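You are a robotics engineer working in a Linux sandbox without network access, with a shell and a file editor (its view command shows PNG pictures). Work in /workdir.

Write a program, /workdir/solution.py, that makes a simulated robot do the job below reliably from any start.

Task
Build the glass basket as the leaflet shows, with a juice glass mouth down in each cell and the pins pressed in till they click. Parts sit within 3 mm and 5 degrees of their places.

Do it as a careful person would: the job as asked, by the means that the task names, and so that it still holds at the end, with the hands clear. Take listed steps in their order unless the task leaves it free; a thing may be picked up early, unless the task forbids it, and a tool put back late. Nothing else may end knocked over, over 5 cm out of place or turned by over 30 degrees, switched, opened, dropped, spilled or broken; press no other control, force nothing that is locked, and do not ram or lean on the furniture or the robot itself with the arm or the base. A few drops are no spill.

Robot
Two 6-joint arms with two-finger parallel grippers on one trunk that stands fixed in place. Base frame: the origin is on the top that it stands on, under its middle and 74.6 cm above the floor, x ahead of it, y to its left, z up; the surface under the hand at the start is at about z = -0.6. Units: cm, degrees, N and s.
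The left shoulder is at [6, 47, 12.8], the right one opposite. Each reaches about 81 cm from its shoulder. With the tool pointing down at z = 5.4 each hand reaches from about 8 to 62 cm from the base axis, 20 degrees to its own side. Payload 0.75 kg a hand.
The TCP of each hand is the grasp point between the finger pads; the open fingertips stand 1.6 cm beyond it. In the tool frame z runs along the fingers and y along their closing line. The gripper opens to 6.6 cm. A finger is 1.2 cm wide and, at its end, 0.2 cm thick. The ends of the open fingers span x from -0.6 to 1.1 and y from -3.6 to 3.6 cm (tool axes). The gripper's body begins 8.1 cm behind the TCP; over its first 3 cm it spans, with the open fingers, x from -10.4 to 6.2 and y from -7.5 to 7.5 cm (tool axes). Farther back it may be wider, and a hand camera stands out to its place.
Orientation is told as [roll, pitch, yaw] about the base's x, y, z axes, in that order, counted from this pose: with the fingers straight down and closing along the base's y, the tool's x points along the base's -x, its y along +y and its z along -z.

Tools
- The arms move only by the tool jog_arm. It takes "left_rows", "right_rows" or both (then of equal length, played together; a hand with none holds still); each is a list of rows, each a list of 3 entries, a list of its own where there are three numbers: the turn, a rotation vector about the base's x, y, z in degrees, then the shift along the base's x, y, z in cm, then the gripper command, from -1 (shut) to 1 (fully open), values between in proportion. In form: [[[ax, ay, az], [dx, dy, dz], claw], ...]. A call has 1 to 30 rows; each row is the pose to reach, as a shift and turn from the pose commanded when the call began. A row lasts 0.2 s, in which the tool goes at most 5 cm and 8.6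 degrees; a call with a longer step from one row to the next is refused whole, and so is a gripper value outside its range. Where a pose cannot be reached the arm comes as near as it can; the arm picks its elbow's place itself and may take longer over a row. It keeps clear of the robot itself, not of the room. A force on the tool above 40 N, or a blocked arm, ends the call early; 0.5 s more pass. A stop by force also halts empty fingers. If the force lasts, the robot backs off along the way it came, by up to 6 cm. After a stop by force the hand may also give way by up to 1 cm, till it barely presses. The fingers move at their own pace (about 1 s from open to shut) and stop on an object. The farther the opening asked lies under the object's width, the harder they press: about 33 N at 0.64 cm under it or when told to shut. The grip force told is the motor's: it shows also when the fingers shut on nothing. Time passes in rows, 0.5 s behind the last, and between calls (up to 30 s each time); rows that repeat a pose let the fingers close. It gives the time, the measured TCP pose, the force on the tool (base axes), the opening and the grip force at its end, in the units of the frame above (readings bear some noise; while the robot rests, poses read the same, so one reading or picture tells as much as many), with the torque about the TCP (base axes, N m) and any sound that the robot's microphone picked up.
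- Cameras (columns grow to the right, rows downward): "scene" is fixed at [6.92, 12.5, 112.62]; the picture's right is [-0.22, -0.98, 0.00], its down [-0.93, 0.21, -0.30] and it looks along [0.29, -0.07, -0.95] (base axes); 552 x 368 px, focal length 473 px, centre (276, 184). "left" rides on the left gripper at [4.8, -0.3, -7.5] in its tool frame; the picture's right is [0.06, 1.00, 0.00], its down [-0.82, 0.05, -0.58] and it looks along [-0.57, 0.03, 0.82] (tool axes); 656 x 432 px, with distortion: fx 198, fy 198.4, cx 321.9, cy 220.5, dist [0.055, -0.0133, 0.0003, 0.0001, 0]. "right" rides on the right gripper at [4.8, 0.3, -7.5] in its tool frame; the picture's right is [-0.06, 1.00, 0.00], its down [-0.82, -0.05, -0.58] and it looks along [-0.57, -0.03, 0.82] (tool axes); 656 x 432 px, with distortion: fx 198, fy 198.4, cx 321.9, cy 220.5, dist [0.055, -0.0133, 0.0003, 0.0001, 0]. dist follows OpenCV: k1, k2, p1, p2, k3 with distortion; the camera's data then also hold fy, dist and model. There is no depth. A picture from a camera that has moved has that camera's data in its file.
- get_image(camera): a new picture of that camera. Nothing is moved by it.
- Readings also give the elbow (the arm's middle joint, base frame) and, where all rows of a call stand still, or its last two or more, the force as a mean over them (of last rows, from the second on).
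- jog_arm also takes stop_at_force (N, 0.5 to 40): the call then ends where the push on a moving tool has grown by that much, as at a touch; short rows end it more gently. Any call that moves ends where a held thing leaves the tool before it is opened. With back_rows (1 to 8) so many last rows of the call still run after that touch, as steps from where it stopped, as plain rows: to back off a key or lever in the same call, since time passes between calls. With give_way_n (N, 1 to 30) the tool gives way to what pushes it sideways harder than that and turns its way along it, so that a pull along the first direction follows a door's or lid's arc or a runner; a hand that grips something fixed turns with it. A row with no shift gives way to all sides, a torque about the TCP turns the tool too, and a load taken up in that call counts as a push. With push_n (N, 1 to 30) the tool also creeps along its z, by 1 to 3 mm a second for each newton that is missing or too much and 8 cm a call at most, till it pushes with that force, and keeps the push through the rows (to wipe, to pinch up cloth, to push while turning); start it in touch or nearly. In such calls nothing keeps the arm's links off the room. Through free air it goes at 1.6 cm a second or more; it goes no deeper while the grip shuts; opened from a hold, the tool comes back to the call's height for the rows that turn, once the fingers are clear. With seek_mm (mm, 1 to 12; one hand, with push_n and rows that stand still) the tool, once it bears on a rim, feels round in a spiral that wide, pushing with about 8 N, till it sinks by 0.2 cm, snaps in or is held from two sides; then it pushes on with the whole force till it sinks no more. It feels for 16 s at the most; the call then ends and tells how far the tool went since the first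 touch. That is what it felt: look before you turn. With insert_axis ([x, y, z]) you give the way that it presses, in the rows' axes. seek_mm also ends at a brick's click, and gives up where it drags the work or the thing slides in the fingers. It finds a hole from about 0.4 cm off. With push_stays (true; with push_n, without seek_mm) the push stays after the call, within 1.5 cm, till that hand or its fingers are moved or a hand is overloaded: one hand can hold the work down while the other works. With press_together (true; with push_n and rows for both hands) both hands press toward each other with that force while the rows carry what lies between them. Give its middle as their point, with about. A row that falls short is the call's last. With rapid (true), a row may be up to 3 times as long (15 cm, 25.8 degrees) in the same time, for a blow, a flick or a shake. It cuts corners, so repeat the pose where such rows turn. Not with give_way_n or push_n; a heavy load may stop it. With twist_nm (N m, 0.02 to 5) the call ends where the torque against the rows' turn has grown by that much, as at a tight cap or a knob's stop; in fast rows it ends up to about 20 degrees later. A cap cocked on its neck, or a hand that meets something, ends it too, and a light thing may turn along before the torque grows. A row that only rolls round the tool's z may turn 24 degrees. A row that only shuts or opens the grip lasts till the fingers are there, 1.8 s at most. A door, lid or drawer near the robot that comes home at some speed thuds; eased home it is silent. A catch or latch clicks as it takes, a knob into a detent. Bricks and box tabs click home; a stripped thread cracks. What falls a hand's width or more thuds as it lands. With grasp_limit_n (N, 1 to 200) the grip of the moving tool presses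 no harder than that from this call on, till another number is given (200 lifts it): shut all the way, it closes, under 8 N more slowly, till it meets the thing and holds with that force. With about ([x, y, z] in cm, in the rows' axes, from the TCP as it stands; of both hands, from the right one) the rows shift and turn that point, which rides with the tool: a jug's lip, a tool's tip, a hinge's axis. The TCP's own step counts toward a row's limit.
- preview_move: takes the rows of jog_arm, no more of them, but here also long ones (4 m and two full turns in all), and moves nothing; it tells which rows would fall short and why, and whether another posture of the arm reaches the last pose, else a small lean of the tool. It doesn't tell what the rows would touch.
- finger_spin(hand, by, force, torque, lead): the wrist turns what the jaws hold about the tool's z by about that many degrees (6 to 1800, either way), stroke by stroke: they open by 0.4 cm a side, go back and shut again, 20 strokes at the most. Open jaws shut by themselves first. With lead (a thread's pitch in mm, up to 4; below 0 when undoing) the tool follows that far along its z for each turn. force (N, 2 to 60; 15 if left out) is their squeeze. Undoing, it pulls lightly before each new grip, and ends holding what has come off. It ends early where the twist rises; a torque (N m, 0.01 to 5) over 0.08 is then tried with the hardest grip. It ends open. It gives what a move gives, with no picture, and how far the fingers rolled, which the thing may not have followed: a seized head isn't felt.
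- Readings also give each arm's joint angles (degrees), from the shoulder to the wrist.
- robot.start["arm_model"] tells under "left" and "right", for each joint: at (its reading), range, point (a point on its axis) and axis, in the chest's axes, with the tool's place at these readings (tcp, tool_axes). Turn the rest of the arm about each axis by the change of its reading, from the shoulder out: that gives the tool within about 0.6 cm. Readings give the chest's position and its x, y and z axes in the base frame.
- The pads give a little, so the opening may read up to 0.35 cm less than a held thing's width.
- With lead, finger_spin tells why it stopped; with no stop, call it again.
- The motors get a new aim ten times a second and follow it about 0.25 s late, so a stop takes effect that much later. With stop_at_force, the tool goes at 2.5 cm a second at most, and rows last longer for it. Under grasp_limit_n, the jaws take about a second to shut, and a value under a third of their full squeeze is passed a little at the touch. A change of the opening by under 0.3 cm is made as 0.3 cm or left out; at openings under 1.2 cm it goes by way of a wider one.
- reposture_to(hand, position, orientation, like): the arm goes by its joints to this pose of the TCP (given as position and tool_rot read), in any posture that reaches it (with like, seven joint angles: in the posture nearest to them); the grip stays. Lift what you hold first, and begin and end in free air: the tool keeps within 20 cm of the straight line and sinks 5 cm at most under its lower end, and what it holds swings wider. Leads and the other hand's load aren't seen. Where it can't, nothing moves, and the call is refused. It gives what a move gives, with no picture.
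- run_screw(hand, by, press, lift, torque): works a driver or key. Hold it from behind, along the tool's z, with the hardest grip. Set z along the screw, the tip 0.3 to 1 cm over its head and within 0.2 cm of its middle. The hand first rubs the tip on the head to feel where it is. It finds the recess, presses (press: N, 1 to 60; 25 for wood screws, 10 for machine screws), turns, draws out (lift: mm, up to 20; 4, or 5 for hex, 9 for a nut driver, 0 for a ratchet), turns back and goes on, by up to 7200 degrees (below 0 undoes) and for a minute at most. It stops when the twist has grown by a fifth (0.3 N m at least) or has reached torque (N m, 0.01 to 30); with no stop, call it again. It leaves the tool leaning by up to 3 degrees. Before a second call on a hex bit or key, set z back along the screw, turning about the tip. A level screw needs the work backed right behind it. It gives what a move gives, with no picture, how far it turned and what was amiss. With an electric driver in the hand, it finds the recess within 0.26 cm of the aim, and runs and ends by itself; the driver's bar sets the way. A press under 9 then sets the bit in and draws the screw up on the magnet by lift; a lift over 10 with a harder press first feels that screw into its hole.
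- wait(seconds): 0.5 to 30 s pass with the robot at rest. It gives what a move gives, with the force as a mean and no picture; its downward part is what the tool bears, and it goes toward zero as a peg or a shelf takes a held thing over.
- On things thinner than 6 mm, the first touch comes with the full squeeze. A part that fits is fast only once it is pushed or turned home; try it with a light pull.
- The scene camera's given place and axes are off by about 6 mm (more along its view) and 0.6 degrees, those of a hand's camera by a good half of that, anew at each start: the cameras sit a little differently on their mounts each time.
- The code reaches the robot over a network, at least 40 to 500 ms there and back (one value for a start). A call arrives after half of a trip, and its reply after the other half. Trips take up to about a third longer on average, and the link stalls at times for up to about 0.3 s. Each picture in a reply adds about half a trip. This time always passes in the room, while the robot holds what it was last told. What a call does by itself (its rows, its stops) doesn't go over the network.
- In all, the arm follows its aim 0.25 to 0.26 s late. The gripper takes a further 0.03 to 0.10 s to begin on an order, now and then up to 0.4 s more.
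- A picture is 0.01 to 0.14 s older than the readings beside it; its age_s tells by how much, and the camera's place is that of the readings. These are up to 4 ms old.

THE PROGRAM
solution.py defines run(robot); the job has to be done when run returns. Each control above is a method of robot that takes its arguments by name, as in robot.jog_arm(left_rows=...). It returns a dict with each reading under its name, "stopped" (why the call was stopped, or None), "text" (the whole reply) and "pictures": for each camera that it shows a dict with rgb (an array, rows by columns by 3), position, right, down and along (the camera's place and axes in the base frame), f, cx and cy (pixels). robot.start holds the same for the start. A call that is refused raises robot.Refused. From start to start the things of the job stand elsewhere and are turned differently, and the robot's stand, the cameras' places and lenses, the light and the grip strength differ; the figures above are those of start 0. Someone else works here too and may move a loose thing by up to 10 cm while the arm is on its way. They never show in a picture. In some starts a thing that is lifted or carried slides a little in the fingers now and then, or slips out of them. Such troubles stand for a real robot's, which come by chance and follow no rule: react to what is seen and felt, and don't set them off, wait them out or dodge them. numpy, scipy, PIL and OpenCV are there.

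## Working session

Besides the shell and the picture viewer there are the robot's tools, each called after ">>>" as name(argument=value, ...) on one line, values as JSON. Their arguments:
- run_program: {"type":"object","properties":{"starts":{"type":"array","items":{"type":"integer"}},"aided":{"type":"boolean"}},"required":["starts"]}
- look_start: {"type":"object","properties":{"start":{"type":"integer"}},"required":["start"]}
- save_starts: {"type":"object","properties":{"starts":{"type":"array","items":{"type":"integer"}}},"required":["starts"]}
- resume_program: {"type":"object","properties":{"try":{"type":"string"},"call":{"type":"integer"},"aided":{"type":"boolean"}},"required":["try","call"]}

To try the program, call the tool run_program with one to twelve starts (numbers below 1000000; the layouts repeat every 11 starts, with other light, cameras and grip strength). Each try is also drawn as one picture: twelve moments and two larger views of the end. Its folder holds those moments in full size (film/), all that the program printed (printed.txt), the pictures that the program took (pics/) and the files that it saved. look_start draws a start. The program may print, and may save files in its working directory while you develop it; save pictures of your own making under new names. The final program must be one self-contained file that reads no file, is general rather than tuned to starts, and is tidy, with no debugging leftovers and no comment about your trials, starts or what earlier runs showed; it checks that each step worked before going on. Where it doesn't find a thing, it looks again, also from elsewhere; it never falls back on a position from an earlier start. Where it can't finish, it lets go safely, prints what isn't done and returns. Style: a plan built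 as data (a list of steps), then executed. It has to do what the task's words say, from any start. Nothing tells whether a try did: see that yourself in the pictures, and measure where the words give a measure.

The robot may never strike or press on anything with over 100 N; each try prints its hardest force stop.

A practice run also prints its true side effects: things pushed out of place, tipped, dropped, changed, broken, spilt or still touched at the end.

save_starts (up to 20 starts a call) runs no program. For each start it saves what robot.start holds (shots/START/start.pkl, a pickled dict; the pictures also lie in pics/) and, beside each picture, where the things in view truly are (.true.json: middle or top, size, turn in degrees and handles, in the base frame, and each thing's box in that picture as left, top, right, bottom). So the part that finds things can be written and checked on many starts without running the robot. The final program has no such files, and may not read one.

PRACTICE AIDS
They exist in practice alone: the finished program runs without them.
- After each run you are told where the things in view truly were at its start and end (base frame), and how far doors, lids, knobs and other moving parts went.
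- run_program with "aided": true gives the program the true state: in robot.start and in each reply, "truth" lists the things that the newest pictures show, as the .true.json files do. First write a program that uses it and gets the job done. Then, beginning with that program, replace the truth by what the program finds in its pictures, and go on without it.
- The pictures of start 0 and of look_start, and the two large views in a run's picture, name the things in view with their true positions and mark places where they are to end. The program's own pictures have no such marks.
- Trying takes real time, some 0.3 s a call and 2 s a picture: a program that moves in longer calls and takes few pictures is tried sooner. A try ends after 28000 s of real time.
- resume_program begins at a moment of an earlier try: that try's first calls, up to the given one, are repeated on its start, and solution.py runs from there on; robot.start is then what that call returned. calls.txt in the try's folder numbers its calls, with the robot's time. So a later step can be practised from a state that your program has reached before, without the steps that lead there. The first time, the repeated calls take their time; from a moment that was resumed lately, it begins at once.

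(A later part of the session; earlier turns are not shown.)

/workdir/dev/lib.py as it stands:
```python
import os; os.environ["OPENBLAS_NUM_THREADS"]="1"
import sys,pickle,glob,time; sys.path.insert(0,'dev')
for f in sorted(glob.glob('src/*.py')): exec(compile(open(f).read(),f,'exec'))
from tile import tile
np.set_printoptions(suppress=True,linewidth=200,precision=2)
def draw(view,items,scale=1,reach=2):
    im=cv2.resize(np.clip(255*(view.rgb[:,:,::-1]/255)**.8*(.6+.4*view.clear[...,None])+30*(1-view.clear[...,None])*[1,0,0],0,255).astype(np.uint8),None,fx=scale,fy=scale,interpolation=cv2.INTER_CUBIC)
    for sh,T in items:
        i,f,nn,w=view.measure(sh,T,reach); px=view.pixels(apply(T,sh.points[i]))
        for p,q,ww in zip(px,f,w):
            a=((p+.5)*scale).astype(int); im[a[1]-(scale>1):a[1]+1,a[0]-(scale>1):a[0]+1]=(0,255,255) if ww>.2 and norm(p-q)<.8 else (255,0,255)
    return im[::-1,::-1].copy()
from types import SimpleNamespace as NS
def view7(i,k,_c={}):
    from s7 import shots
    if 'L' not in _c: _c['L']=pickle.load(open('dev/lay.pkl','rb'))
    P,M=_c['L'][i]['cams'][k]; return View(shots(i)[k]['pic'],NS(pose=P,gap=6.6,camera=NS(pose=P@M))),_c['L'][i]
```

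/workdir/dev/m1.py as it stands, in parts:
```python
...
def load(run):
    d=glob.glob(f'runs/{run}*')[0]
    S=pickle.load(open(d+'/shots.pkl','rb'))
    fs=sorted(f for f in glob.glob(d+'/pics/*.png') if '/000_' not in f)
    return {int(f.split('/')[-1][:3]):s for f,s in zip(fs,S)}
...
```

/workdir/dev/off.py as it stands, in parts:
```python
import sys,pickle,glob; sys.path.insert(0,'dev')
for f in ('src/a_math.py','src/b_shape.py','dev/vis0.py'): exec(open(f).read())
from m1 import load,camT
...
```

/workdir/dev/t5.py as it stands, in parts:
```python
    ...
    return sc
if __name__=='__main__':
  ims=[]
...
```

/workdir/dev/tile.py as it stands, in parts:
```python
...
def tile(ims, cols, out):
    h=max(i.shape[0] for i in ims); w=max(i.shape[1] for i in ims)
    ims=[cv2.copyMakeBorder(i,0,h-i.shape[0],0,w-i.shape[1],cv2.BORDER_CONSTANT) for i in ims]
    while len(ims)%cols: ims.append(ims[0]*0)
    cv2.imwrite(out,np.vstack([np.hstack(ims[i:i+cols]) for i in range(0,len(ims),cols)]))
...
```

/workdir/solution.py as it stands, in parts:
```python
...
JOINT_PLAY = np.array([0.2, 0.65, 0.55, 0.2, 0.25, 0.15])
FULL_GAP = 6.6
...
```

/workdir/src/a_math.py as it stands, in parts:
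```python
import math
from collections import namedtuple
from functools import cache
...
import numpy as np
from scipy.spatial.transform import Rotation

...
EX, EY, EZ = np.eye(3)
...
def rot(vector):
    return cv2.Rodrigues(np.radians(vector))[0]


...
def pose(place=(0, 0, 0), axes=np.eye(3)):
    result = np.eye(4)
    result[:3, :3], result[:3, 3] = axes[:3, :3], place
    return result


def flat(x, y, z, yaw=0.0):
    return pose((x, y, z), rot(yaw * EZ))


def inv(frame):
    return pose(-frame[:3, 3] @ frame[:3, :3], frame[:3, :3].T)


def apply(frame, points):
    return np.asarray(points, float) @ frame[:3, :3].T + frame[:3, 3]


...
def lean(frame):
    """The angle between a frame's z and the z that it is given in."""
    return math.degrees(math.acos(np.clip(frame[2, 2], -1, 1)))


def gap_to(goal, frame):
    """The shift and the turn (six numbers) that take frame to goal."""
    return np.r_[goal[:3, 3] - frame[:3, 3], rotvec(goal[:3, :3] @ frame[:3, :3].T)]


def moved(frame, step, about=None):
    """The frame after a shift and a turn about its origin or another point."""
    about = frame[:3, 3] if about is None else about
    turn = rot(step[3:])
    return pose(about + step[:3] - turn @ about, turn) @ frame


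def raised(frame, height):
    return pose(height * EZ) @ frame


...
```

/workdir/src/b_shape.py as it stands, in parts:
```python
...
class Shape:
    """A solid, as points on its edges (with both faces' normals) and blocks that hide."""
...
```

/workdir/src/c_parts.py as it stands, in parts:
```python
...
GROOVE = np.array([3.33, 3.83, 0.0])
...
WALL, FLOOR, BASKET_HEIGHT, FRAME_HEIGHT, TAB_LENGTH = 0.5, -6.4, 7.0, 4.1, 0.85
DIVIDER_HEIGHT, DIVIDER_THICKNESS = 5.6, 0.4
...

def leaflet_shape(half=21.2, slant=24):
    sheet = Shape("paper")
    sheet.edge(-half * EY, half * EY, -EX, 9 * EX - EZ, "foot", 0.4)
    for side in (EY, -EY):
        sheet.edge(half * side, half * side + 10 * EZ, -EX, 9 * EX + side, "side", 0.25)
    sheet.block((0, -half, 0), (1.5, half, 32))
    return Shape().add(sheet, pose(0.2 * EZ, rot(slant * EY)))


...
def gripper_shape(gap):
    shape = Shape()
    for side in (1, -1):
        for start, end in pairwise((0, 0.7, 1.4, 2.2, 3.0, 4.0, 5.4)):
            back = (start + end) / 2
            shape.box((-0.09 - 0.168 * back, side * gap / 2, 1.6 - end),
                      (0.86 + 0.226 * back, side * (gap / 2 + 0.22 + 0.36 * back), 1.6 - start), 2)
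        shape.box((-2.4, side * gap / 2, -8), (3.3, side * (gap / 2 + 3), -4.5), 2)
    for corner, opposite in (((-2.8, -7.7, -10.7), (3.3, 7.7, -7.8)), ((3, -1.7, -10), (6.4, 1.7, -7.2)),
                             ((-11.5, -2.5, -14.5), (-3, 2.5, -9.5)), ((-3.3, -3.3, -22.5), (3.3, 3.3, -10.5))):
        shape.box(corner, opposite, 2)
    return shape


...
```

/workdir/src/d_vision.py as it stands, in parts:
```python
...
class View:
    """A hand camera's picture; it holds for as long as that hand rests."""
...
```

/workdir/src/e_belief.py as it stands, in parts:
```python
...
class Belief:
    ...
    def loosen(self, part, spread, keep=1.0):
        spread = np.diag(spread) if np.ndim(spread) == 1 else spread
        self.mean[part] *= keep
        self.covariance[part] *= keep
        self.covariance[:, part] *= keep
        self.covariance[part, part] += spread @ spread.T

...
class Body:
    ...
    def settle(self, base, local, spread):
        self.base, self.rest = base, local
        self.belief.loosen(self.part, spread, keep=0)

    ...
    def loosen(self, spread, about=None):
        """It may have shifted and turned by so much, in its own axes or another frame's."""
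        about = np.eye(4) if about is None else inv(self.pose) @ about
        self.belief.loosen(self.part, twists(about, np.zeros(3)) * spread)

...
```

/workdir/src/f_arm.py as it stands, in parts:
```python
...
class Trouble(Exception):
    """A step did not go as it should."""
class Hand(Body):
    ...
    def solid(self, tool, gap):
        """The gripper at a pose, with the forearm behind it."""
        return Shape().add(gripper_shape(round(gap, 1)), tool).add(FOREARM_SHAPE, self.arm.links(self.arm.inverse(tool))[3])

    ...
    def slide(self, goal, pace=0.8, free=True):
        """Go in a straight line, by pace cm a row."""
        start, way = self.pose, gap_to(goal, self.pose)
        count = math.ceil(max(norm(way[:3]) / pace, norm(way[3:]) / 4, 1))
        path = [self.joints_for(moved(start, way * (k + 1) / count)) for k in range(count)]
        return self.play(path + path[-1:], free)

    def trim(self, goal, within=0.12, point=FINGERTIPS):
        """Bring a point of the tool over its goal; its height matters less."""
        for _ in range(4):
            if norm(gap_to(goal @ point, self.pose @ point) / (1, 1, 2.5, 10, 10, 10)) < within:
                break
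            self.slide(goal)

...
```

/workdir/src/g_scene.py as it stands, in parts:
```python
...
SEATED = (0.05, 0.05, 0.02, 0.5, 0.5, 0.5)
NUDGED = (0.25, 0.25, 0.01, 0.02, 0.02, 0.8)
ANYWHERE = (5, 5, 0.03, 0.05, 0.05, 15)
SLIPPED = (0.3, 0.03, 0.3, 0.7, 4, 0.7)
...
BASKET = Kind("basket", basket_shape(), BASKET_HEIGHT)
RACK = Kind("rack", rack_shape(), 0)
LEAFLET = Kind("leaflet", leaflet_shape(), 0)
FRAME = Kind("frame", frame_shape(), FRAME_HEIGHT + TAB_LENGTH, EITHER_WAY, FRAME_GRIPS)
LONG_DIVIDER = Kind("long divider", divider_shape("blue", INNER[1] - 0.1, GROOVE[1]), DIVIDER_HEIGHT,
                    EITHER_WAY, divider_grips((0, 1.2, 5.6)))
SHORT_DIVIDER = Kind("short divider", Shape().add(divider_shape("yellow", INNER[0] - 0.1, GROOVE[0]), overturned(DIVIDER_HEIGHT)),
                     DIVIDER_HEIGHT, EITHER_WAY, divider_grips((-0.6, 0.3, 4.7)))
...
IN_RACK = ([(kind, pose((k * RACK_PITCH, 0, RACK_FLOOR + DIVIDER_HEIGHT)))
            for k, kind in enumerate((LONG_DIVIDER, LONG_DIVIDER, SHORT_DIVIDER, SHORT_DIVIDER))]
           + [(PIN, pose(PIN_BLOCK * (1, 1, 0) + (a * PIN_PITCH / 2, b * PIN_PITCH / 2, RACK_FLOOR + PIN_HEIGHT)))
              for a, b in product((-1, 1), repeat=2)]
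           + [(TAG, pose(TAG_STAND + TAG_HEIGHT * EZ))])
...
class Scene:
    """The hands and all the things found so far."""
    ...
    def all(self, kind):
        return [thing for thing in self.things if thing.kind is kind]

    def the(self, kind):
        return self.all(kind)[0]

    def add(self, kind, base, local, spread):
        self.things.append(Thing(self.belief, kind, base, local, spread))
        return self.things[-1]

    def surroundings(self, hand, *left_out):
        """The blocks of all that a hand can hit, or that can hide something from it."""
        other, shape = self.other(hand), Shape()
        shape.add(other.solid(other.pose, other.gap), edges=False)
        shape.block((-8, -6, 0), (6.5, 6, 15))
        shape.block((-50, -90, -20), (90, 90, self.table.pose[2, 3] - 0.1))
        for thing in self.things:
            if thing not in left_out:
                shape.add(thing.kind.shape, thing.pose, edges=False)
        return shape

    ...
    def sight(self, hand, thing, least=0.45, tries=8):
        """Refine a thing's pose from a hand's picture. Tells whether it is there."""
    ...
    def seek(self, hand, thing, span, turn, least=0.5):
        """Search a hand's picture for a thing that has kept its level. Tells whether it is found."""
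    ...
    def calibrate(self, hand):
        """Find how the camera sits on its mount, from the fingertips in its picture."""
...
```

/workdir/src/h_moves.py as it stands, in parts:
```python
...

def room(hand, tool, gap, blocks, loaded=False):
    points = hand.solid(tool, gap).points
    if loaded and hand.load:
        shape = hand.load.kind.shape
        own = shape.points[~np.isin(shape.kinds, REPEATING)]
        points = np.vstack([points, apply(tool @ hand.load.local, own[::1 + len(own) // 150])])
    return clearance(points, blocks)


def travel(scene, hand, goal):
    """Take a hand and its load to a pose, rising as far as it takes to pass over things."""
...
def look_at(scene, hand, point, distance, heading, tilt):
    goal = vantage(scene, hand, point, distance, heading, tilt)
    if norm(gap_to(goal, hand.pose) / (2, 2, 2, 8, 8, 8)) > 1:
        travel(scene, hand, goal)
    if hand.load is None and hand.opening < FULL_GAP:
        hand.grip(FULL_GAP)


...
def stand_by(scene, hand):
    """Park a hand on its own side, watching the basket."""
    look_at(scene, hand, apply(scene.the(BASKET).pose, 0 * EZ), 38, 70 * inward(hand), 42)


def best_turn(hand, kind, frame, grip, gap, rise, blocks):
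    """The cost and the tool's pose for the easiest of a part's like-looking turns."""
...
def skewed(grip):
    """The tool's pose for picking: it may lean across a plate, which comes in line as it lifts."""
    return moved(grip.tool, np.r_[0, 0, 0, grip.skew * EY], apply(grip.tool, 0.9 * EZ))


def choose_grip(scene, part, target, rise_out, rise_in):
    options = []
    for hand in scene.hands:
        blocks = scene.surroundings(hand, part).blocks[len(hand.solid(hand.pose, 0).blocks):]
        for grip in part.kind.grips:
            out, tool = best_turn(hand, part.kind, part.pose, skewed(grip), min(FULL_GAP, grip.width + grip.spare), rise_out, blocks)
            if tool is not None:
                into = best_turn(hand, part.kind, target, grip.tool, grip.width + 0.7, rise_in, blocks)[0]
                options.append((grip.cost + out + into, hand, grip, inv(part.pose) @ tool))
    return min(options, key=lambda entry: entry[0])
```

```bash
cd /workdir && python3 - <<'E'
s=open('src/c_parts.py').read()
s=s.replace("def leaflet_shape(half=21.2, slant=24):\n    sheet = Shape(\"paper\")","def leaflet_shape():\n    sheet, half = Shape(\"paper\"), 21.2").replace("rot(slant * EY)","rot(25 * EY)")
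open('src/c_parts.py','w').write(s)
s=open('src/h_moves.py').read()
s=s[:s.index('def choose_grip')]+'''def choose(scene, step, parts, places):
    """Match parts to places, each with its best hand and grip, and give the easiest of these ways."""
    kind, base, ways = step.kind, scene.the(step.base), defaultdict(lambda: Way(IMPOSSIBLE))
    blocks = [scene.surroundings(None, part).blocks for part in parts]
    for hand, grip in product(scene.hands, kind.grips):
        outs = [best_turn(hand, kind, part.pose, skewed(grip), min(FULL_GAP, grip.width + grip.spare), step.lift, own)
                for part, own in zip(parts, blocks)]
        ins = [best_turn(hand, kind, raised(base.pose @ place, step.let_go), grip.tool, grip.width + 0.7, step.stops[0], blocks[0])
               for place in places]
        for (i, (out, tool)), (j, (into, _)) in product(enumerate(outs), enumerate(ins)):
            if grip.cost + out + into < ways[i, j].cost:
                ways[i, j] = Way(grip.cost + out + into, parts[i], places[j], hand, grip, inv(parts[i].pose) @ tool)
    costs = [[ways[i, j].cost for j in range(len(places))] for i in range(len(parts))]
    way = min((ways[pair] for pair in zip(*linear_sum_assignment(costs))), key=lambda way: way.cost)
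    if way.cost >= IMPOSSIBLE:
        raise Trouble(f"no hand can bring a {kind.name} to its place")
    return way
'''
s=s.replace('''
def room(''','''
Way = namedtuple("Way", "cost part place hand grip tool", defaults=(None,) * 5)
IMPOSSIBLE = 60


def room(''',1)
open('src/h_moves.py','w').write(s)
s=open('src/a_math.py').read()
s=s.replace("import namedtuple","import defaultdict, namedtuple").replace("from scipy.spatial","from scipy.optimize import linear_sum_assignment\nfrom scipy.spatial")
open('src/a_math.py','w').write(s)
s=open('src/g_scene.py').read()
s=s.replace('''        other, shape = self.other(hand), Shape()
        shape.add(other.solid(other.pose, other.gap), edges=False)
''','''        shape = Shape()
        if hand:
            other = self.other(hand)
            shape.add(other.solid(other.pose, other.gap), edges=False)
''')
open('src/g_scene.py','w').write(s)
E
cat > src/i_steps.py <<'E'


# ---------------------------------------------------------------- finding things

DETOURS = ((0, 0, 0), (0, 0, 35), (6, 6, -30), (-6, -6, 0), (6, -6, 20), (-6, 6, -20))


def find(scene, hand, thing, focus, distance, heading, tilt, least=0.5):
    """Look for a thing round where it is expected, from several sides if need be."""
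    for x, y, turn in DETOURS:
        look_at(scene, hand, apply(thing.pose, focus) + (x, y, 0), distance, heading + turn, tilt)
        if scene.seek(hand, thing, 6 if (x, y, turn) == DETOURS[0] else 12, 28, least):
            return
    raise Trouble(f"the {thing.kind.name} is not to be seen")


def survey(scene):
    left, right = scene.hands
    for hand in scene.hands:
        scene.calibrate(hand)
    basket = scene.add(BASKET, scene.table, flat(32, 2, BASKET_HEIGHT), ANYWHERE)
    frame = scene.add(FRAME, scene.table, flat(33, 35, FRAME.height), ANYWHERE)
    leaflet = scene.add(LEAFLET, scene.table, flat(52, 36, 0), ANYWHERE)
    rack = scene.add(RACK, scene.table, flat(50, 2, 0), ANYWHERE)
    for kind, local in IN_RACK:
        scene.add(kind, rack, local, SEATED)
    find(scene, left, frame, 0 * EZ, 32, -40, 5)
    find(scene, left, leaflet, -8 * EY, 32, -30, 25, 0.45)
    find(scene, left, basket, 0 * EZ, 32, -55, 20)
    find(scene, left, rack, (4, -6, 3), 32, -20, 35, 0.4)
    stand_by(scene, left)
    scene.sight(left, basket)
    stand_by(scene, right)
    if not scene.sight(right, basket, 0.55, 30):
        find(scene, right, basket, 0 * EZ, 38, 70, 42)
    look_at(scene, right, apply(rack.pose, (4, -10, 3)), 30, 15, 35)
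    scene.sight(right, rack)


def refresh(scene, thing, *hands):
    """Bring a landmark up to date from these hands' pictures."""
    thing.loosen(NUDGED)
    if not any([scene.sight(hand, thing, 0.35 if thing.kind is RACK else 0.48) for hand in hands]):
        raise Trouble(f"the {thing.kind.name} is not where it was")


# ---------------------------------------------------------------- handling

def grasp(hand, part, grip, tool):
    """Shut the fingers on a part; they bring it in line with their pads."""
    hand.grip(0)
    if abs(hand.gap - grip.width + 0.1) > 0.45:
        raise Trouble(f"the fingers missed the {part.kind.name}")
    off = gap_to(inv(hand.pose) @ part.pose @ tool, np.eye(4)) * (1, 0, 1, 0, 1, 0)
    turn = tool @ inv(skewed(grip))
    part.settle(hand, moved(np.eye(4), off) @ inv(turn @ grip.tool), np.zeros(6))
    hand.load = part


def take(scene, step, way):
    hand, part = way.hand, way.part
    depth = part.pose[2, 3] - (part.pose @ way.tool @ FINGERTIPS)[2, 3]
    stand_by(scene, scene.other(hand))
    travel(scene, hand, raised(part.pose @ way.tool, depth + 2))
    refresh(scene, part.base, hand)
    part.loosen(step.loose)
    if not scene.sight(hand, part):
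        raise Trouble(f"the {part.kind.name} is not where it was")
    goal = part.pose @ way.tool
    hand.grip(way.grip.width + way.grip.spare)
    hand.trim(raised(goal, depth + 0.7), 0.2)
    hand.slide(goal)
    hand.trim(goal)
    grasp(hand, part, way.grip, way.tool)
    hand.slide(raised(hand.pose, step.lift))


def check_load(scene, hand, *eyes):
    part = hand.load
    part.loosen(SLIPPED, hand.pose @ pose(0.8 * EZ))
    if not any([scene.sight(eye, part) for eye in eyes]):
        raise Trouble(f"the {part.kind.name} is not in the fingers as it was")


def set_in(scene, step, way):
    hand, part, base = way.hand, way.part, scene.the(step.base)
    other, blocks = scene.other(hand), scene.surroundings(None, part).blocks
    tool = best_turn(hand, part.kind, base.pose @ way.place, inv(part.local), hand.gap + 0.7, step.stops[0], blocks)[1]
    place = inv(base.pose) @ tool @ part.local

    def goal(height):
        return raised(base.pose @ place @ inv(part.local), height)

    travel(scene, hand, goal(step.stops[0]))
    for height in step.stops:
        hand.trim(goal(height), 0.3, part.local @ pose(-part.kind.height * EZ))
        refresh(scene, base, other, hand)
        check_load(scene, hand, hand, other)
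    hand.trim(goal(step.depths[0]), 0.1, part.local @ pose(-part.kind.height * EZ))
    for height in step.depths[1:]:
        hand.slide(goal(height), 0.5, free=False)
        if gap_to(hand.pose, goal(height))[2] > 0.7:
            break
    hand.grip(way.grip.width + 0.8)
    hand.load = None
    part.put(base, part.pose, SEATED)
    hand.slide(raised(hand.pose, 4))
    hand.grip(FULL_GAP)
    refresh(scene, base, other, hand)
    part.settle(base, place, (0.1, 0.1, 0.4, 2, 2, 1))
    scene.sight(other, part)
    scene.sight(hand, part)
    print(part.kind.name, gap_to(inv(place) @ part.local, np.eye(4)).round(2))
    part.built_in = True


Step = namedtuple("Step", "kind base places loose lift stops depths let_go")
DIVIDER_TOP = FLOOR + DIVIDER_HEIGHT
PLAN = [
    Step(LONG_DIVIDER, BASKET, [flat(x, 0, DIVIDER_TOP) for x in (GROOVE[0], -GROOVE[0])],
         (0.08, 0.2, 0.02, 0.1, 2, 0.4), 3.4, (8,), (6.3, 4.5, 3, 1.5, -0.2), 0),
    Step(SHORT_DIVIDER, BASKET, [flat(0, y, DIVIDER_TOP, 90) for y in (GROOVE[1], -GROOVE[1])],
         (0.08, 0.2, 0.02, 0.1, 2, 0.4), 3.4, (8,), (6.3, 4.5, 3, 1.5, -0.2), 0),
]


def run(robot):
    scene = Scene(robot)
    survey(scene)
    for step in PLAN:
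        places = list(step.places)
        while places:
            way = choose(scene, step, [part for part in scene.all(step.kind) if not part.built_in], places)
            take(scene, step, way)
            set_in(scene, step, way)
            places = [place for place in places if place is not way.place]
    for hand in scene.hands:
        stand_by(scene, hand)
E
cat > dev/trace.py <<'E'


# ======================================================== development tracing
import pickle, traceback, sys, time
np.set_printoptions(suppress=True, linewidth=250, precision=2)
_T = dict(n=0, t=0, depth=0); _MOVES = []; _FITS = []; _LOG = open('log.txt', 'w')
def _log(*a): print(f"{_T['n']:4d} {_T['t']:6.1f}", ' ' * _T['depth'], *a, file=_LOG, flush=True)
class _Robot:
    def __init__(s, r): s.r, s.start, s.Refused = r, r.start, r.Refused
    def __getattr__(s, name):
        def call(**k):
            _T['n'] += 1; r = getattr(s.r, name)(**k); _T['t'] = r.get('t', _T['t'])
            if name != 'get_image': _T['reply'] = r
            extra = {a: b for a, b in r.items() if a not in s.start and 'mean' not in a}
            if extra or r.get('stopped'): _log('!!', r.get('stopped'), extra)
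            return r
        return call
def _wrap(owner, name, after=None, before=None):
    old = globals()[name] if owner is None else getattr(owner, name)
    def new(*a, **k):
        st = before(*a, **k) if before else None
        _T['depth'] += 1
        try: r = old(*a, **k)
        finally: _T['depth'] -= 1
        if after: after(r, st, *a, **k)
        return r
    globals().__setitem__(name, new) if owner is None else setattr(owner, name, new)
_wrap(View, '__init__', lambda r, st, v, p, h: v.__dict__.update(n=_T['n']))
_wrap(View, 'fit', lambda r, st, v, *a: _T.setdefault('fits', []).append(r))
def _seen(word):
    def before(sc, h, th, *a, **k): _T['fits'] = []; return th.pose
    def after(r, st, sc, h, th, *a, **k):
        b = max(_T['fits'], key=lambda f: f.score, default=None)
        if b is None: return _log(word, h.side, th.kind.name, r, 'no fits')
        _log(word, h.side, f'pic{h.view.n}', th.kind.name, r, f'{b.score:.2f} n{b.count} x{len(_T["fits"])}', gap_to(b.pose, st), 'at', th.pose[:3, 3])
        _FITS.append(dict(n=h.view.n, side=h.side, kind=th.kind.name, ok=r, score=b.score, pose=th.pose if r else b.pose, tool=h.pose, camera=h.camera.pose, gap=h.gap, all=[(t.kind.name, t.pose) for t in sc.things if t is not th]))
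    _wrap(Scene, word, after, before)
_seen('sight'); _seen('seek')
_wrap(Scene, 'calibrate', lambda r, st, sc, h: _log('calibrate', h.side, r, sc.belief.mean[h.camera.part]))
_wrap(Scene, '__init__', lambda r, st, sc, *a: _T.update(scene=sc))
_wrap(Hand, 'play', lambda r, st, h, path, free=True, **k: _MOVES.append(dict(n=_T['n'], side=h.side, q0=st[0], slack=st[1], path=np.array(path), q=h.arm.joints, free=free, load=h.load is not None, play=np.array(getattr(h, 'lead', JOINT_PLAY)))), lambda h, *a, **k: (h.arm.joints, h.slack))
_wrap(Hand, 'slide', lambda r, st, h, goal, *a, **k: _log('slide', h.side, goal[:3, 3], 'off', gap_to(h.pose, goal), 'F', r[h.side + '_ft_force'], 'gap', h.gap))
_wrap(Hand, 'grip', lambda r, st, h, o, **k: _log('grip', h.side, round(o, 2), h.gap, _T['reply'][h.side + '_finger_force'], 'moved', gap_to(h.pose, st)), lambda h, *a, **k: h.pose)
_wrap(None, 'travel', lambda r, st, sc, h, goal, *a, **k: _log('travel', h.side, goal[:3, 3], 'off', gap_to(h.pose, goal), 'q', h.arm.joints.round()))
_wrap(None, 'choose', lambda w, st, *a: _log('== choose', w.part.kind.name, f'{w.cost:.1f}', w.hand.side, 'tip', (w.grip.tool @ FINGERTIPS)[:3, 3], 'tilt', round(180 - lean(w.grip.tool)), 'skew', w.grip.skew, 'from', w.part.pose[:3, 3], 'to', w.place[:3, 3]))
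Trouble.__init__ = lambda s, m='': (_log('?? TROUBLE', m), print('??', _T['n'], m), Exception.__init__(s, m))[2]
_run = run
def run(robot):
    t = time.process_time()
    try: _run(_Robot(robot))
    except Exception: print(traceback.format_exc()[-700:]); _log(traceback.format_exc())
    sc = _T['scene']; _log('cal', *[sc.belief.mean[h.arm.part] for h in sc.hands], 'table', sc.table.pose[2, 3], 'cpu', time.process_time() - t)
    pickle.dump(dict(moves=_MOVES, fits=_FITS), open('trace.pkl', 'wb'))
E
cat > dev/mk.sh <<'E'
cd /workdir; cat src/*.py $1 dev/trace.py > solution.py; python3 -c "compile(open('solution.py').read(),'s','exec')"
E
cat > dev/show.py <<'E'
"""show.py RUN cols scale pic pic[:x0,y0,x1,y1] ... : pictures with the fitted models"""
from lib import *
import json
KINDS={k.name:k for k in list(globals().values()) if isinstance(k,Kind)}
def loadpic(d,n):
    f=glob.glob(f'{d}/pics/{n:03d}_*.png')[0]; j=json.load(open(f[:-4]+'.json')); j['rgb']=cv2.imread(f)[:,:,::-1].copy(); return j
def viewof(d,e): return View(loadpic(d,e['n']),NS(pose=e['tool'],gap=e['gap'],camera=NS(pose=e['camera'])))
def modelof(e):
    sh=Shape().add(KINDS[e['kind']].shape)
    for k,P in e['all']: sh.add(KINDS[k].shape,inv(e['pose'])@P,edges=False)
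    return sh
def rundir(r): return sorted(glob.glob(f'runs/{r}') or glob.glob(f'runs/{r}*'))[-1]
if __name__=='__main__':
    if os.path.exists('v/a.png'): os.remove('v/a.png')
    d=rundir(sys.argv[1]); F=pickle.load(open(d+'/trace.pkl','rb'))['fits']; sc=int(sys.argv[3]); ims=[]
    for a in sys.argv[4:]:
        raw=a[0]=='r'; a=a.lstrip('r'); n=int(a.split(':')[0]); E=[e for e in F if e['n']==n]
        if E and not raw:
            v=viewof(d,E[-1]); im=draw(v,[(modelof(e),E[-1]['camera']@inv(e['camera'])@e['pose']) for e in E],sc)
        else: im=cv2.resize((255*(loadpic(d,n)['rgb'][::-1,::-1,::-1]/255)**.8).astype(np.uint8),None,fx=sc,fy=sc,interpolation=cv2.INTER_CUBIC)
        if ':' in a: x0,y0,x1,y1=[int(x)*sc for x in a.split(':')[1].split(',')]; im=im[y0:y1,x0:x1].copy()
        cv2.putText(im,str(n),(3,18),0,.6,(0,0,255),2); ims.append(im)
    tile(ims,int(sys.argv[2]),'v/a.png')
E
sh dev/mk.sh
```

```text
(no output)
```

>>> run_program(starts=[0,8])

```text
start 0: the program ran to its end; ended at 79 s after 43 calls; force stops 0; side effects: none; picture: runs/008_start0/film.png
truly, at the start (base frame, cm): 
truly, at the end (base frame, cm): 
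long divider [ 0.14 -0.01  2.88  4.07 -2.94 -1.  ]
?? 43 the long divider is not where it was
Traceback (most recent call last):
  File "solution.py", line 1204, in run
    try: _run(_Robot(robot))
         ~~~~^^^^^^^^^^^^^^^
  File "solution.py", line 1150, in run
    take(scene, step, way)
    ~~~~^^^^^^^^^^^^^^^^^^
  File "solution.py", line 1084, in take
    raise Trouble(f"the {part.kind.name} is not where it was")
<run_path>.Trouble: the long divider is not where it was

start 8: the program ran to its end; ended at 240 s after 133 calls; force stops 0; side effects: none; picture: runs/008_start8/film.png
truly, at the start (base frame, cm): 
truly, at the end (base frame, cm): 
long divider [-0.3   0.    0.43 -0.12  1.39  0.24]
long divider [ 0.07  0.03  1.01 -2.02 -1.11 -0.06]
short divider [ 0.1   0.    1.49 -1.44 -0.01  0.03]
short divider [ 0.1  -0.    1.2  -0.33 -1.13  0.01]
```

```bash
cd /workdir && cat runs/008_start0/log.txt; sed -n 16,75p runs/008_start8/log.txt; wc -l src/*
```

```text
   1    0.0   !! None {'taken': ''}
   1    0.0  calibrate left True [-0.29  0.11 -0.   -0.27 -0.73  0.17]
   2    0.0   !! None {'taken': ''}
   2    0.0  calibrate right True [ 0.06  0.01  0.99 -0.41  0.37 -0.07]
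   3    4.3    !! None {"left joints allow a turn about the tool's z of": [150.0, -190.0]}
   3    4.3  travel left [32.76 35.77 28.79] off [ 0.04  0.15  0.62 -1.43  0.93  0.25] q [-20. -15.  93.  -3.  97.  19.]
   4    4.3   !! None {'taken': ''}
   4    4.3  seek left pic4 frame True 0.59 n917 x10 [-0.47 -4.97 -0.2   0.61  2.98  9.44] at [34.53 29.58  4.49]
   5    8.5    !! None {"left joints allow a turn about the tool's z of": [160.0, -180.0]}
   5    8.5  travel left [44.43 32.87 22.27] off [-0.23 -0.   -0.52  0.48  0.76 -0.06] q [-18.  -6. 102.  -6.  63.  13.]
   6    8.5   !! None {'taken': ''}
   6    8.5  seek left pic6 leaflet True 0.71 n125 x10 [ 1.57 -1.    0.03 -0.   -0.01  2.22] at [53.57 35.   -0.43]
   7   13.0    !! None {"left joints allow a turn about the tool's z of": [180.0, -160.0]}
   7   13.0  travel left [28.35  7.97 29.97] off [ 0.05 -0.12 -0.1   0.28 -0.78 -0.21] q [-61.   6.  72.   3.  85.  -7.]
   8   13.0   !! None {'taken': ''}
   8   13.0  seek left pic8 basket True 0.81 n1034 x10 [ 1.57 -2.63 -0.02 -0.65  0.55 -2.01] at [33.28 -0.46  6.56]
   9   17.6    !! None {"left joints allow a turn about the tool's z of": [220.0, -130.0]}
   9   17.6  travel left [42.12  0.79 23.39] off [ 0.32  0.09 -0.22  0.27 -0.27  0.05] q [-59.  29.  55.  23.  71. -46.]
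  10   17.6   !! None {'taken': ''}
  10   17.6  seek left pic10 rack True 0.66 n643 x10 [ 0.62 -2.18  0.26 -0.02 -0.66  0.59] at [50.33 -0.41 -0.5 ]
  11   24.3    !! None {"left joints allow a turn about the tool's z of": [110.0, -230.0]}
  11   24.3  travel left [31.92 18.95 29.63] off [ 0.1  -0.03  0.6  -0.8   1.33  0.28] q [-30. -13. 100. -37.  73.  56.]
  12   24.3   !! None {'taken': ''}
  12   24.3  sight left pic12 basket True 0.77 n968 x1 [ 0.06  0.1  -0.1   0.09 -0.34  0.03] at [33.25 -0.68  6.38]
  13   29.5    !! None {"right joints allow a turn about the tool's z of": [240.0, -110.0]}
  13   29.5  travel right [ 31.72 -21.03  29.87] off [ 0.02 -0.05 -0.09  0.48  0.85 -0.09] q [ 27. -15. 103.  38.  72. -63.]
  14   29.5   !! None {'taken': ''}
  14   29.5  sight right pic14 basket True 0.81 n939 x2 [-0.17  0.42  0.5   1.05 -0.34 -1.27] at [32.66 -0.99  6.34]
  15   34.0    !! None {"right joints allow a turn about the tool's z of": [130.0, -220.0]}
  15   34.0  travel right [ 42.1  -14.28  22.08] off [-0.03  0.06 -0.42 -1.55  0.04  0.36] q [ 51.   7.  91. -24.  55.  44.]
  16   34.0   !! None {'taken': ''}
  16   34.0  sight right pic16 rack True 0.74 n643 x1 [ 0.06  0.41  0.55  0.65 -0.99  0.13] at [49.64 -1.02 -0.7 ]
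  16   34.0  == choose long divider 0.4 right tip [ 0.   0.  -1.9] tilt 30 skew 0 from [49.64 -1.03  5.7 ] to [ 3.33  0.   -0.8 ]
  17   39.1    !! None {"right joints allow a turn about the tool's z of": [230.0, -120.0]}
  17   39.1  travel right [49.64 -1.5   9.28] off [-0.19 -0.32 -0.33 -0.01  1.96  0.  ] q [ 39.  48.  46.  26.  68. -56.]
  18   39.1   !! None {'taken': ''}
  18   39.1  sight right pic18 rack True 0.49 n726 x9 [-0.03  0.02 -0.12  0.06 -0.14  0.19] at [49.55 -1.07 -0.72]
  18   39.1  sight right pic18 long divider True 0.64 n226 x9 [-0.02  0.25  0.01 -0.05 -3.99 -0.03] at [49.53 -0.82  5.69]
  19   42.6    !! None {"right joints allow a turn about the tool's z of": [230.0, -120.0]}
  19   42.6  grip right 1.7 1.65 0.1 moved [-0.01  0.02  0.01  0.12  0.26  0.36]
  20   44.0    !! None {"right joints allow a turn about the tool's z of": [230.0, -110.0]}
  20   44.0  slide right [49.55 -1.29  7.97] off [-0.02  0.09 -0.87 -0.6   0.36  0.18] F [10.8, 8.9, -0.7] gap 1.65
  21   45.3    !! None {"right joints allow a turn about the tool's z of": [230.0, -110.0]}
  21   45.3  slide right [49.55 -1.29  7.97] off [-0.05  0.04 -0.02  0.42  0.05 -0.03] F [11.2, 9.7, -0.3] gap 1.65
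  22   47.0    !! None {"right joints allow a turn about the tool's z of": [230.0, -110.0]}
  22   47.0  slide right [49.55 -1.29  5.37] off [-0.1  -0.09  0.83  0.59 -0.7   0.11] F [1.3, 1.6, 3.4] gap 1.65
  23   48.3    !! None {"right joints allow a turn about the tool's z of": [230.0, -110.0]}
  23   48.3  slide right [49.55 -1.29  5.37] off [ 0.04 -0.06  0.02 -0.36  0.29 -0.27] F [-7.5, -6.8, 0.6] gap 1.65
  24   49.8    !! None {"right joints allow a turn about the tool's z of": [230.0, -110.0]}
  24   49.8  grip right 0 0.28 32.6 moved [-0.24  0.17 -0.03 -0.11  0.16 -0.  ]
  25   51.7    !! None {"right joints allow a turn about the tool's z of": [230.0, -110.0]}
  25   51.7  slide right [49.36 -1.18  8.76] off [-0.02  0.01 -0.94 -0.76  0.65 -0.  ] F [-0.7, 0.5, -4.8] gap 0.28
  26   55.4    !! None {"right joints allow a turn about the tool's z of": [210.0, -130.0]}
  26   55.4  travel right [35.82 -1.77 13.14] off [ 0.03  0.18  1.02  0.53 -0.98  0.09] q [ 52.  21.  83.  21.  50. -43.]
  27   56.6    !! None {"right joints allow a turn about the tool's z of": [220.0, -130.0]}
  27   56.6  slide right [35.82 -1.77 13.14] off [ 0.24 -0.17  0.2   0.1  -0.33 -0.35] F [0.1, 0.5, 1.8] gap 0.28
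  28   57.7    !! None {"right joints allow a turn about the tool's z of": [220.0, -130.0]}
  28   57.7  slide right [35.82 -1.77 13.14] off [-0.27  0.01 -0.17 -0.45  0.16  0.31] F [-3.5, -3.5, -1.1] gap 0.28
  29   58.8    !! None {"right joints allow a turn about the tool's z of": [220.0, -130.0]}
  29   58.8  slide right [35.82 -1.77 13.14] off [ 0.4   0.09  0.25  0.62 -0.21 -0.14] F [0.4, 0.2, -0.5] gap 0.28
  30   59.9    !! None {"right joints allow a turn about the tool's z of": [210.0, -130.0]}
  30   59.9  slide right [35.82 -1.77 13.14] off [-0.35 -0.12 -0.45 -0.83  0.45  0.06] F [3.2, 4.2, -1.8] gap 0.28
  30   59.9  sight left pic12 basket True 0.77 n877 x1 [-0.    0.01 -0.   -0.   -0.01 -0.  ] at [32.53 -1.1   6.26]
  31   59.9   !! None {'taken': ''}
  31   59.9  sight right pic31 basket True 0.79 n869 x1 [-0.01  0.09  0.14  0.18  0.15 -0.05] at [32.53 -1.06  6.27]
  31   59.9  sight right pic31 long divider True 0.70 n25 x4 [ 0.03  0.26  0.52 -9.94  0.35 -0.31] at [35.53 -1.3  13.4 ]
  31   59.9  sight left pic12 long divider False 0.09 n197 x9 [-0.04 -0.29 -0.62 -5.66  0.39  0.12] at [35.53 -1.3  13.4 ]
  32   62.2    !! None {"right joints allow a turn about the tool's z of": [230.0, -110.0]}
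  32   62.2  slide right [35.79 -1.81 10.83] off [ 0.09  0.1  -0.09  0.5  -0.11 -0.38] F [6.0, 6.8, -1.1] gap 0.28
  33   63.3    !! None {"right joints allow a turn about the tool's z of": [230.0, -110.0]}
  33   63.3  slide right [35.79 -1.81 10.83] off [0.14 0.02 0.21 0.15 0.39 0.11] F [-0.3, 0.6, -4.1] gap 0.28
  34   64.4    !! None {"right joints allow a turn about the tool's z of": [230.0, -110.0]}
  34   64.4  slide right [35.79 -1.81 10.83] off [-0.12  0.02 -0.13 -0.42 -0.16  0.29] F [6.6, 6.2, -2.0] gap 0.28
  35   65.5    !! None {"right joints allow a turn about the tool's z of": [230.0, -110.0]}
  35   65.5  slide right [35.79 -1.81 10.83] off [ 0.08 -0.09 -0.05  0.1  -0.06 -0.28] F [5.1, 5.7, -1.3] gap 0.28
  36   67.2    !! None {"right joints allow a turn about the tool's z of": [240.0, -110.0]}
  36   67.2  slide right [35.79 -1.81  9.03] off [ 0.05 -0.07  0.42  0.24 -0.21 -0.2 ] F [0.2, 0.8, 1.4] gap 0.28
  37   68.9    !! None {"right joints allow a turn about the tool's z of": [240.0, -100.0]}
  37   68.9  slide right [35.79 -1.81  7.53] off [ 0.08  0.    0.81  0.79 -0.32 -0.46] F [0.5, -1.7, 4.6] gap 0.28
  38   71.2    !! None {"right joints allow a turn about the tool's z of": [240.0, -110.0]}
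  38   71.2  grip right 1.2 1.19 0.0 moved [-0.   -0.05 -0.04 -0.09  0.09 -0.03]
  39   73.1    !! None {"right joints allow a turn about the tool's z of": [230.0, -110.0]}
  39   73.1  slide right [35.87 -1.86 12.29] off [ 0.01  0.03  0.14 -0.12  0.05  0.33] F [0.6, 0.9, -3.0] gap 1.19
  40   75.0    !! None {"right joints allow a turn about the tool's z of": [230.0, -110.0]}
  40   75.0  grip right 6.6 6.61 0.2 moved [ 0.01 -0.03  0.11 -0.12 -0.14  0.07]
  40   75.0  sight left pic12 basket True 0.75 n861 x1 [ 0.   -0.   -0.    0.01 -0.    0.03] at [32.53 -1.06  6.27]
  41   75.0   !! None {'taken': ''}
  41   75.0  sight right pic41 basket True 0.82 n879 x1 [-0.02 -0.01  0.02 -0.03  0.18  0.04] at [32.56 -1.06  6.26]
  41   75.0  sight left pic12 long divider False 0.25 n263 x9 [ 0.05 -0.    0.41  0.1  -0.25 -0.12] at [35.87 -1.35  5.46]
  41   75.0  sight right pic41 long divider True 0.65 n181 x9 [ 0.14 -0.03  2.88  3.8  -3.28 -1.01] at [36.01 -1.38  8.34]
  41   75.0  == choose long divider 0.5 right tip [ 0.   -1.2  -1.66] tilt 30 skew -4 from [52.57 -1.07  5.65] to [-3.33  0.   -0.8 ]
  42   78.9    !! None {"right joints allow a turn about the tool's z of": [230.0, -110.0]}
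  42   78.9  travel right [52.53 -2.74  9.22] off [-0.05  0.03  0.03  0.86  0.46 -0.26] q [ 37.  50.  43.  25.  66. -59.]
  43   78.9   !! None {'taken': ''}
  43   78.9  sight right pic43 rack True 0.40 n746 x9 [ 0.01 -0.   -0.05  0.02 -0.04  0.07] at [49.57 -1.08 -0.76]
  43   78.9  sight right pic43 long divider False 0.43 n229 x9 [-0.01  0.03  0.    0.44 -3.31  0.3 ] at [52.57 -1.07  5.64]
  43   78.9  ?? TROUBLE the long divider is not where it was
  43   78.9  Traceback (most recent call last):
  File "solution.py", line 1204, in run
    try: _run(_Robot(robot))
         ~~~~^^^^^^^^^^^^^^^
  File "solution.py", line 1150, in run
    take(scene, step, way)
    ~~~~^^^^^^^^^^^^^^^^^^
  File "solution.py", line 1084, in take
    raise Trouble(f"the {part.kind.name} is not where it was")
<run_path>.Trouble: the long divider is not where it was

  43   78.9  cal [-0.89 -0.24  0.04 -0.19 -2.51  3.57 -0.09  0.07 -0.11 -0.  ] [-0.82  0.07  0.19  0.15  1.24 -1.11 -0.01 -0.05 -0.02 -0.01] table -0.719485361067971 cpu 13.169303085000001
   8   13.9  seek left pic8 frame False 0.49 n838 x10 [-0.97  3.63 -0.24 -1.78 -1.16 -2.83] at [33.   35.    4.35]
   9   19.0    !! None {"left joints allow a turn about the tool's z of": [170.0, -170.0]}
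   9   19.0  travel left [29.14 27.19 28.8 ] off [-0.35  0.11  0.12  1.32 -0.45 -0.17] q [-42.  -8.  87.   1. 104.  -1.]
  10   19.0   !! None {'taken': ''}
  10   19.0  seek left pic10 frame True 0.60 n872 x10 [-1.59  3.59 -0.68 -1.89  0.62 -3.02] at [31.28 40.01  4.1 ]
  11   24.2    !! None {"left joints allow a turn about the tool's z of": [160.0, -190.0]}
  11   24.2  travel left [44.19 32.5  22.05] off [-0.04 -0.01 -0.41 -0.27  0.67 -0.21] q [-18.  -6. 102.  -8.  59.  16.]
  12   24.2   !! None {'taken': ''}
  12   24.2  seek left pic12 leaflet True 0.80 n90 x10 [-4.24  7.96 -0.   -0.01  0.01  9.21] at [47.76 43.96 -0.85]
  13   28.6    !! None {"left joints allow a turn about the tool's z of": [180.0, -170.0]}
  13   28.6  travel left [27.99  7.72 29.76] off [ 0.32 -0.16  0.03  0.07 -0.42  0.33] q [-62.   6.  71.   1.  82.  -5.]
  14   28.6   !! None {'taken': ''}
  14   28.6  seek left pic14 basket True 0.65 n1031 x10 [-3.26  3.7   0.   -0.08  0.47  1.47] at [28.96  5.74  6.17]
  15   32.7    !! None {"left joints allow a turn about the tool's z of": [190.0, -150.0]}
  15   32.7  travel left [43.47  3.37 23.16] off [ 0.08  0.21 -0.43  0.44 -0.28 -0.02] q [-53.  21.  68.  11.  57. -20.]
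  16   32.7   !! None {'taken': ''}
  16   32.7  seek left pic16 rack True 0.60 n678 x10 [-0.76  6.78 -0.01  0.19 -0.29  8.51] at [49.03  8.78 -0.77]
  17   39.1    !! None {"left joints allow a turn about the tool's z of": [90.0, -250.0]}
  17   39.1  travel left [32.27 25.23 29.54] off [-0.06 -0.19  0.96 -0.63  1.69 -0.14] q [-17. -10.  97. -44.  89.  83.]
  18   39.1   !! None {'taken': ''}
  18   39.1  sight left pic18 basket True 0.57 n972 x9 [ 0.19 -0.61  0.28 -0.84 -0.26  0.13] at [29.15  5.6   6.11]
  19   44.7    !! None {"right joints allow a turn about the tool's z of": [220.0, -120.0]}
  19   44.7  travel right [ 27.59 -13.87  29.41] off [ 0.04 -0.02 -0.14 -0.09  1.2   0.57] q [ 43. -14. 102.  31.  62. -49.]
  20   44.7   !! None {'taken': ''}
  20   44.7  sight right pic20 basket True 0.66 n996 x31 [ 0.11 -1.69 -1.68 -2.94 -2.68  1.84] at [28.8   5.46  6.16]
  21   51.2    !! None {"right joints allow a turn about the tool's z of": [130.0, -210.0]}
  21   51.2  travel right [43.51 -4.02 21.62] off [-0.07  0.07 -0.53 -1.47 -0.12  0.19] q [ 57.  26.  64. -27.  68.  43.]
  22   51.2   !! None {'taken': ''}
  22   51.2  sight right pic22 rack True 0.68 n640 x2 [ 0.49  0.43  0.84  0.52 -1.7  -0.31] at [49.06  8.44 -0.88]
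  22   51.2  == choose long divider 0.1 left tip [ 0.   0.  -1.9] tilt 20 skew 0 from [49.05  8.45  5.52] to [-3.33  0.   -0.8 ]
  23   56.0    !! None {"right joints allow a turn about the tool's z of": [220.0, -120.0]}
  23   56.0  travel right [ 27.33 -13.97  29.43] off [ 0.29 -0.13  0.72  0.36  1.31  0.04] q [ 44. -14. 101.  28.  64. -50.]
  24   59.5    !! None {"left joints allow a turn about the tool's z of": [120.0, -220.0]}
  24   59.5  travel left [49.03  8.64  9.16] off [-0.27  0.19 -0.93  0.62  0.21 -0.7 ] q [-37.  37.  64. -17.  65.  51.]
  25   59.5   !! None {'taken': ''}
  25   59.5  sight left pic25 rack True 0.52 n744 x9 [ 0.03 -0.11 -0.   -0.06 -0.22  0.05] at [49.05  8.38 -0.9 ]
  25   59.5  sight left pic25 long divider True 0.91 n98 x1 [-0.01  0.07 -0.01  0.08 -0.9  -0.04] at [49.03  8.46  5.49]
  26   62.9    !! None {"left joints allow a turn about the tool's z of": [120.0, -220.0]}
  26   62.9  grip left 1.7 1.74 0.1 moved [ 0.05  0.06 -0.03  0.13 -0.27  0.  ]
  27   63.9    !! None {"left joints allow a turn about the tool's z of": [120.0, -220.0]}
  27   63.9  slide left [49.01  8.65  7.83] off [-0.19  0.09 -0.54  0.3   0.23  0.11] F [9.2, -6.9, -0.1] gap 1.74
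  28   64.9    !! None {"left joints allow a turn about the tool's z of": [120.0, -220.0]}
  28   64.9  slide left [49.01  8.65  7.83] off [ 0.01 -0.04  0.09 -0.07  0.08  0.08] F [1.6, -0.5, -3.0] gap 1.74
  29   66.5    !! None {"left joints allow a turn about the tool's z of": [120.0, -220.0]}
  29   66.5  slide left [49.01  8.65  5.23] off [ 0.03  0.07  0.54 -0.36 -0.39 -0.28] F [0.4, -1.5, 2.3] gap 1.74
  30   67.5    !! None {"left joints allow a turn about the tool's z of": [120.0, -220.0]}
  30   67.5  slide left [49.01  8.65  5.23] off [ 0.16  0.01 -0.03 -0.11  0.    0.18] F [-6.1, 5.4, 0.4] gap 1.74
  31   68.5    !! None {"left joints allow a turn about the tool's z of": [120.0, -220.0]}
  31   68.5  slide left [49.01  8.65  5.23] off [ 0.06 -0.01 -0.11  0.1  -0.07  0.21] F [6.7, -4.3, -1.6] gap 1.74
  32   70.2    !! None {"left joints allow a turn about the tool's z of": [120.0, -220.0]}
  32   70.2  grip left 0 0.29 32.8 moved [-0.13 -0.01 -0.11  0.31 -0.05 -0.26]
  33   72.0    !! None {"left joints allow a turn about the tool's z of": [120.0, -220.0]}
  33   72.0  slide left [48.94  8.63  8.41] off [-0.05  0.11 -0.49  0.41  0.28 -0.04] F [0.0, -0.4, -3.2] gap 0.29
  34   76.2    !! None {"left joints allow a turn about the tool's z of": [140.0, -210.0]}
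  34   76.2  travel left [25.55  5.65 12.83] off [-0.13 -0.21  0.91 -0.34 -0.43 -0.31] q [-61.  10.  98. -13.  54.  35.]
  35   77.4    !! None {"left joints allow a turn about the tool's z of": [140.0, -210.0]}
  35   77.4  slide left [25.55  5.65 12.83] off [ 0.23  0.22 -0.08  0.35 -0.23  0.09] F [0.5, -0.8, 2.6] gap 0.29
  36   78.5    !! None {"left joints allow a turn about the tool's z of": [140.0, -210.0]}
  36   78.5  slide left [25.55  5.65 12.83] off [-0.13 -0.09 -0.08 -0.06  0.04 -0.03] F [-1.8, 4.4, -1.6] gap 0.29
  37   78.5   !! None {'taken': ''}
   90 src/a_math.py
   87 src/b_shape.py
  159 src/c_parts.py
  169 src/d_vision.py
   72 src/e_belief.py
  171 src/f_arm.py
  163 src/g_scene.py
  105 src/h_moves.py
  138 src/i_steps.py
 1154 total
```

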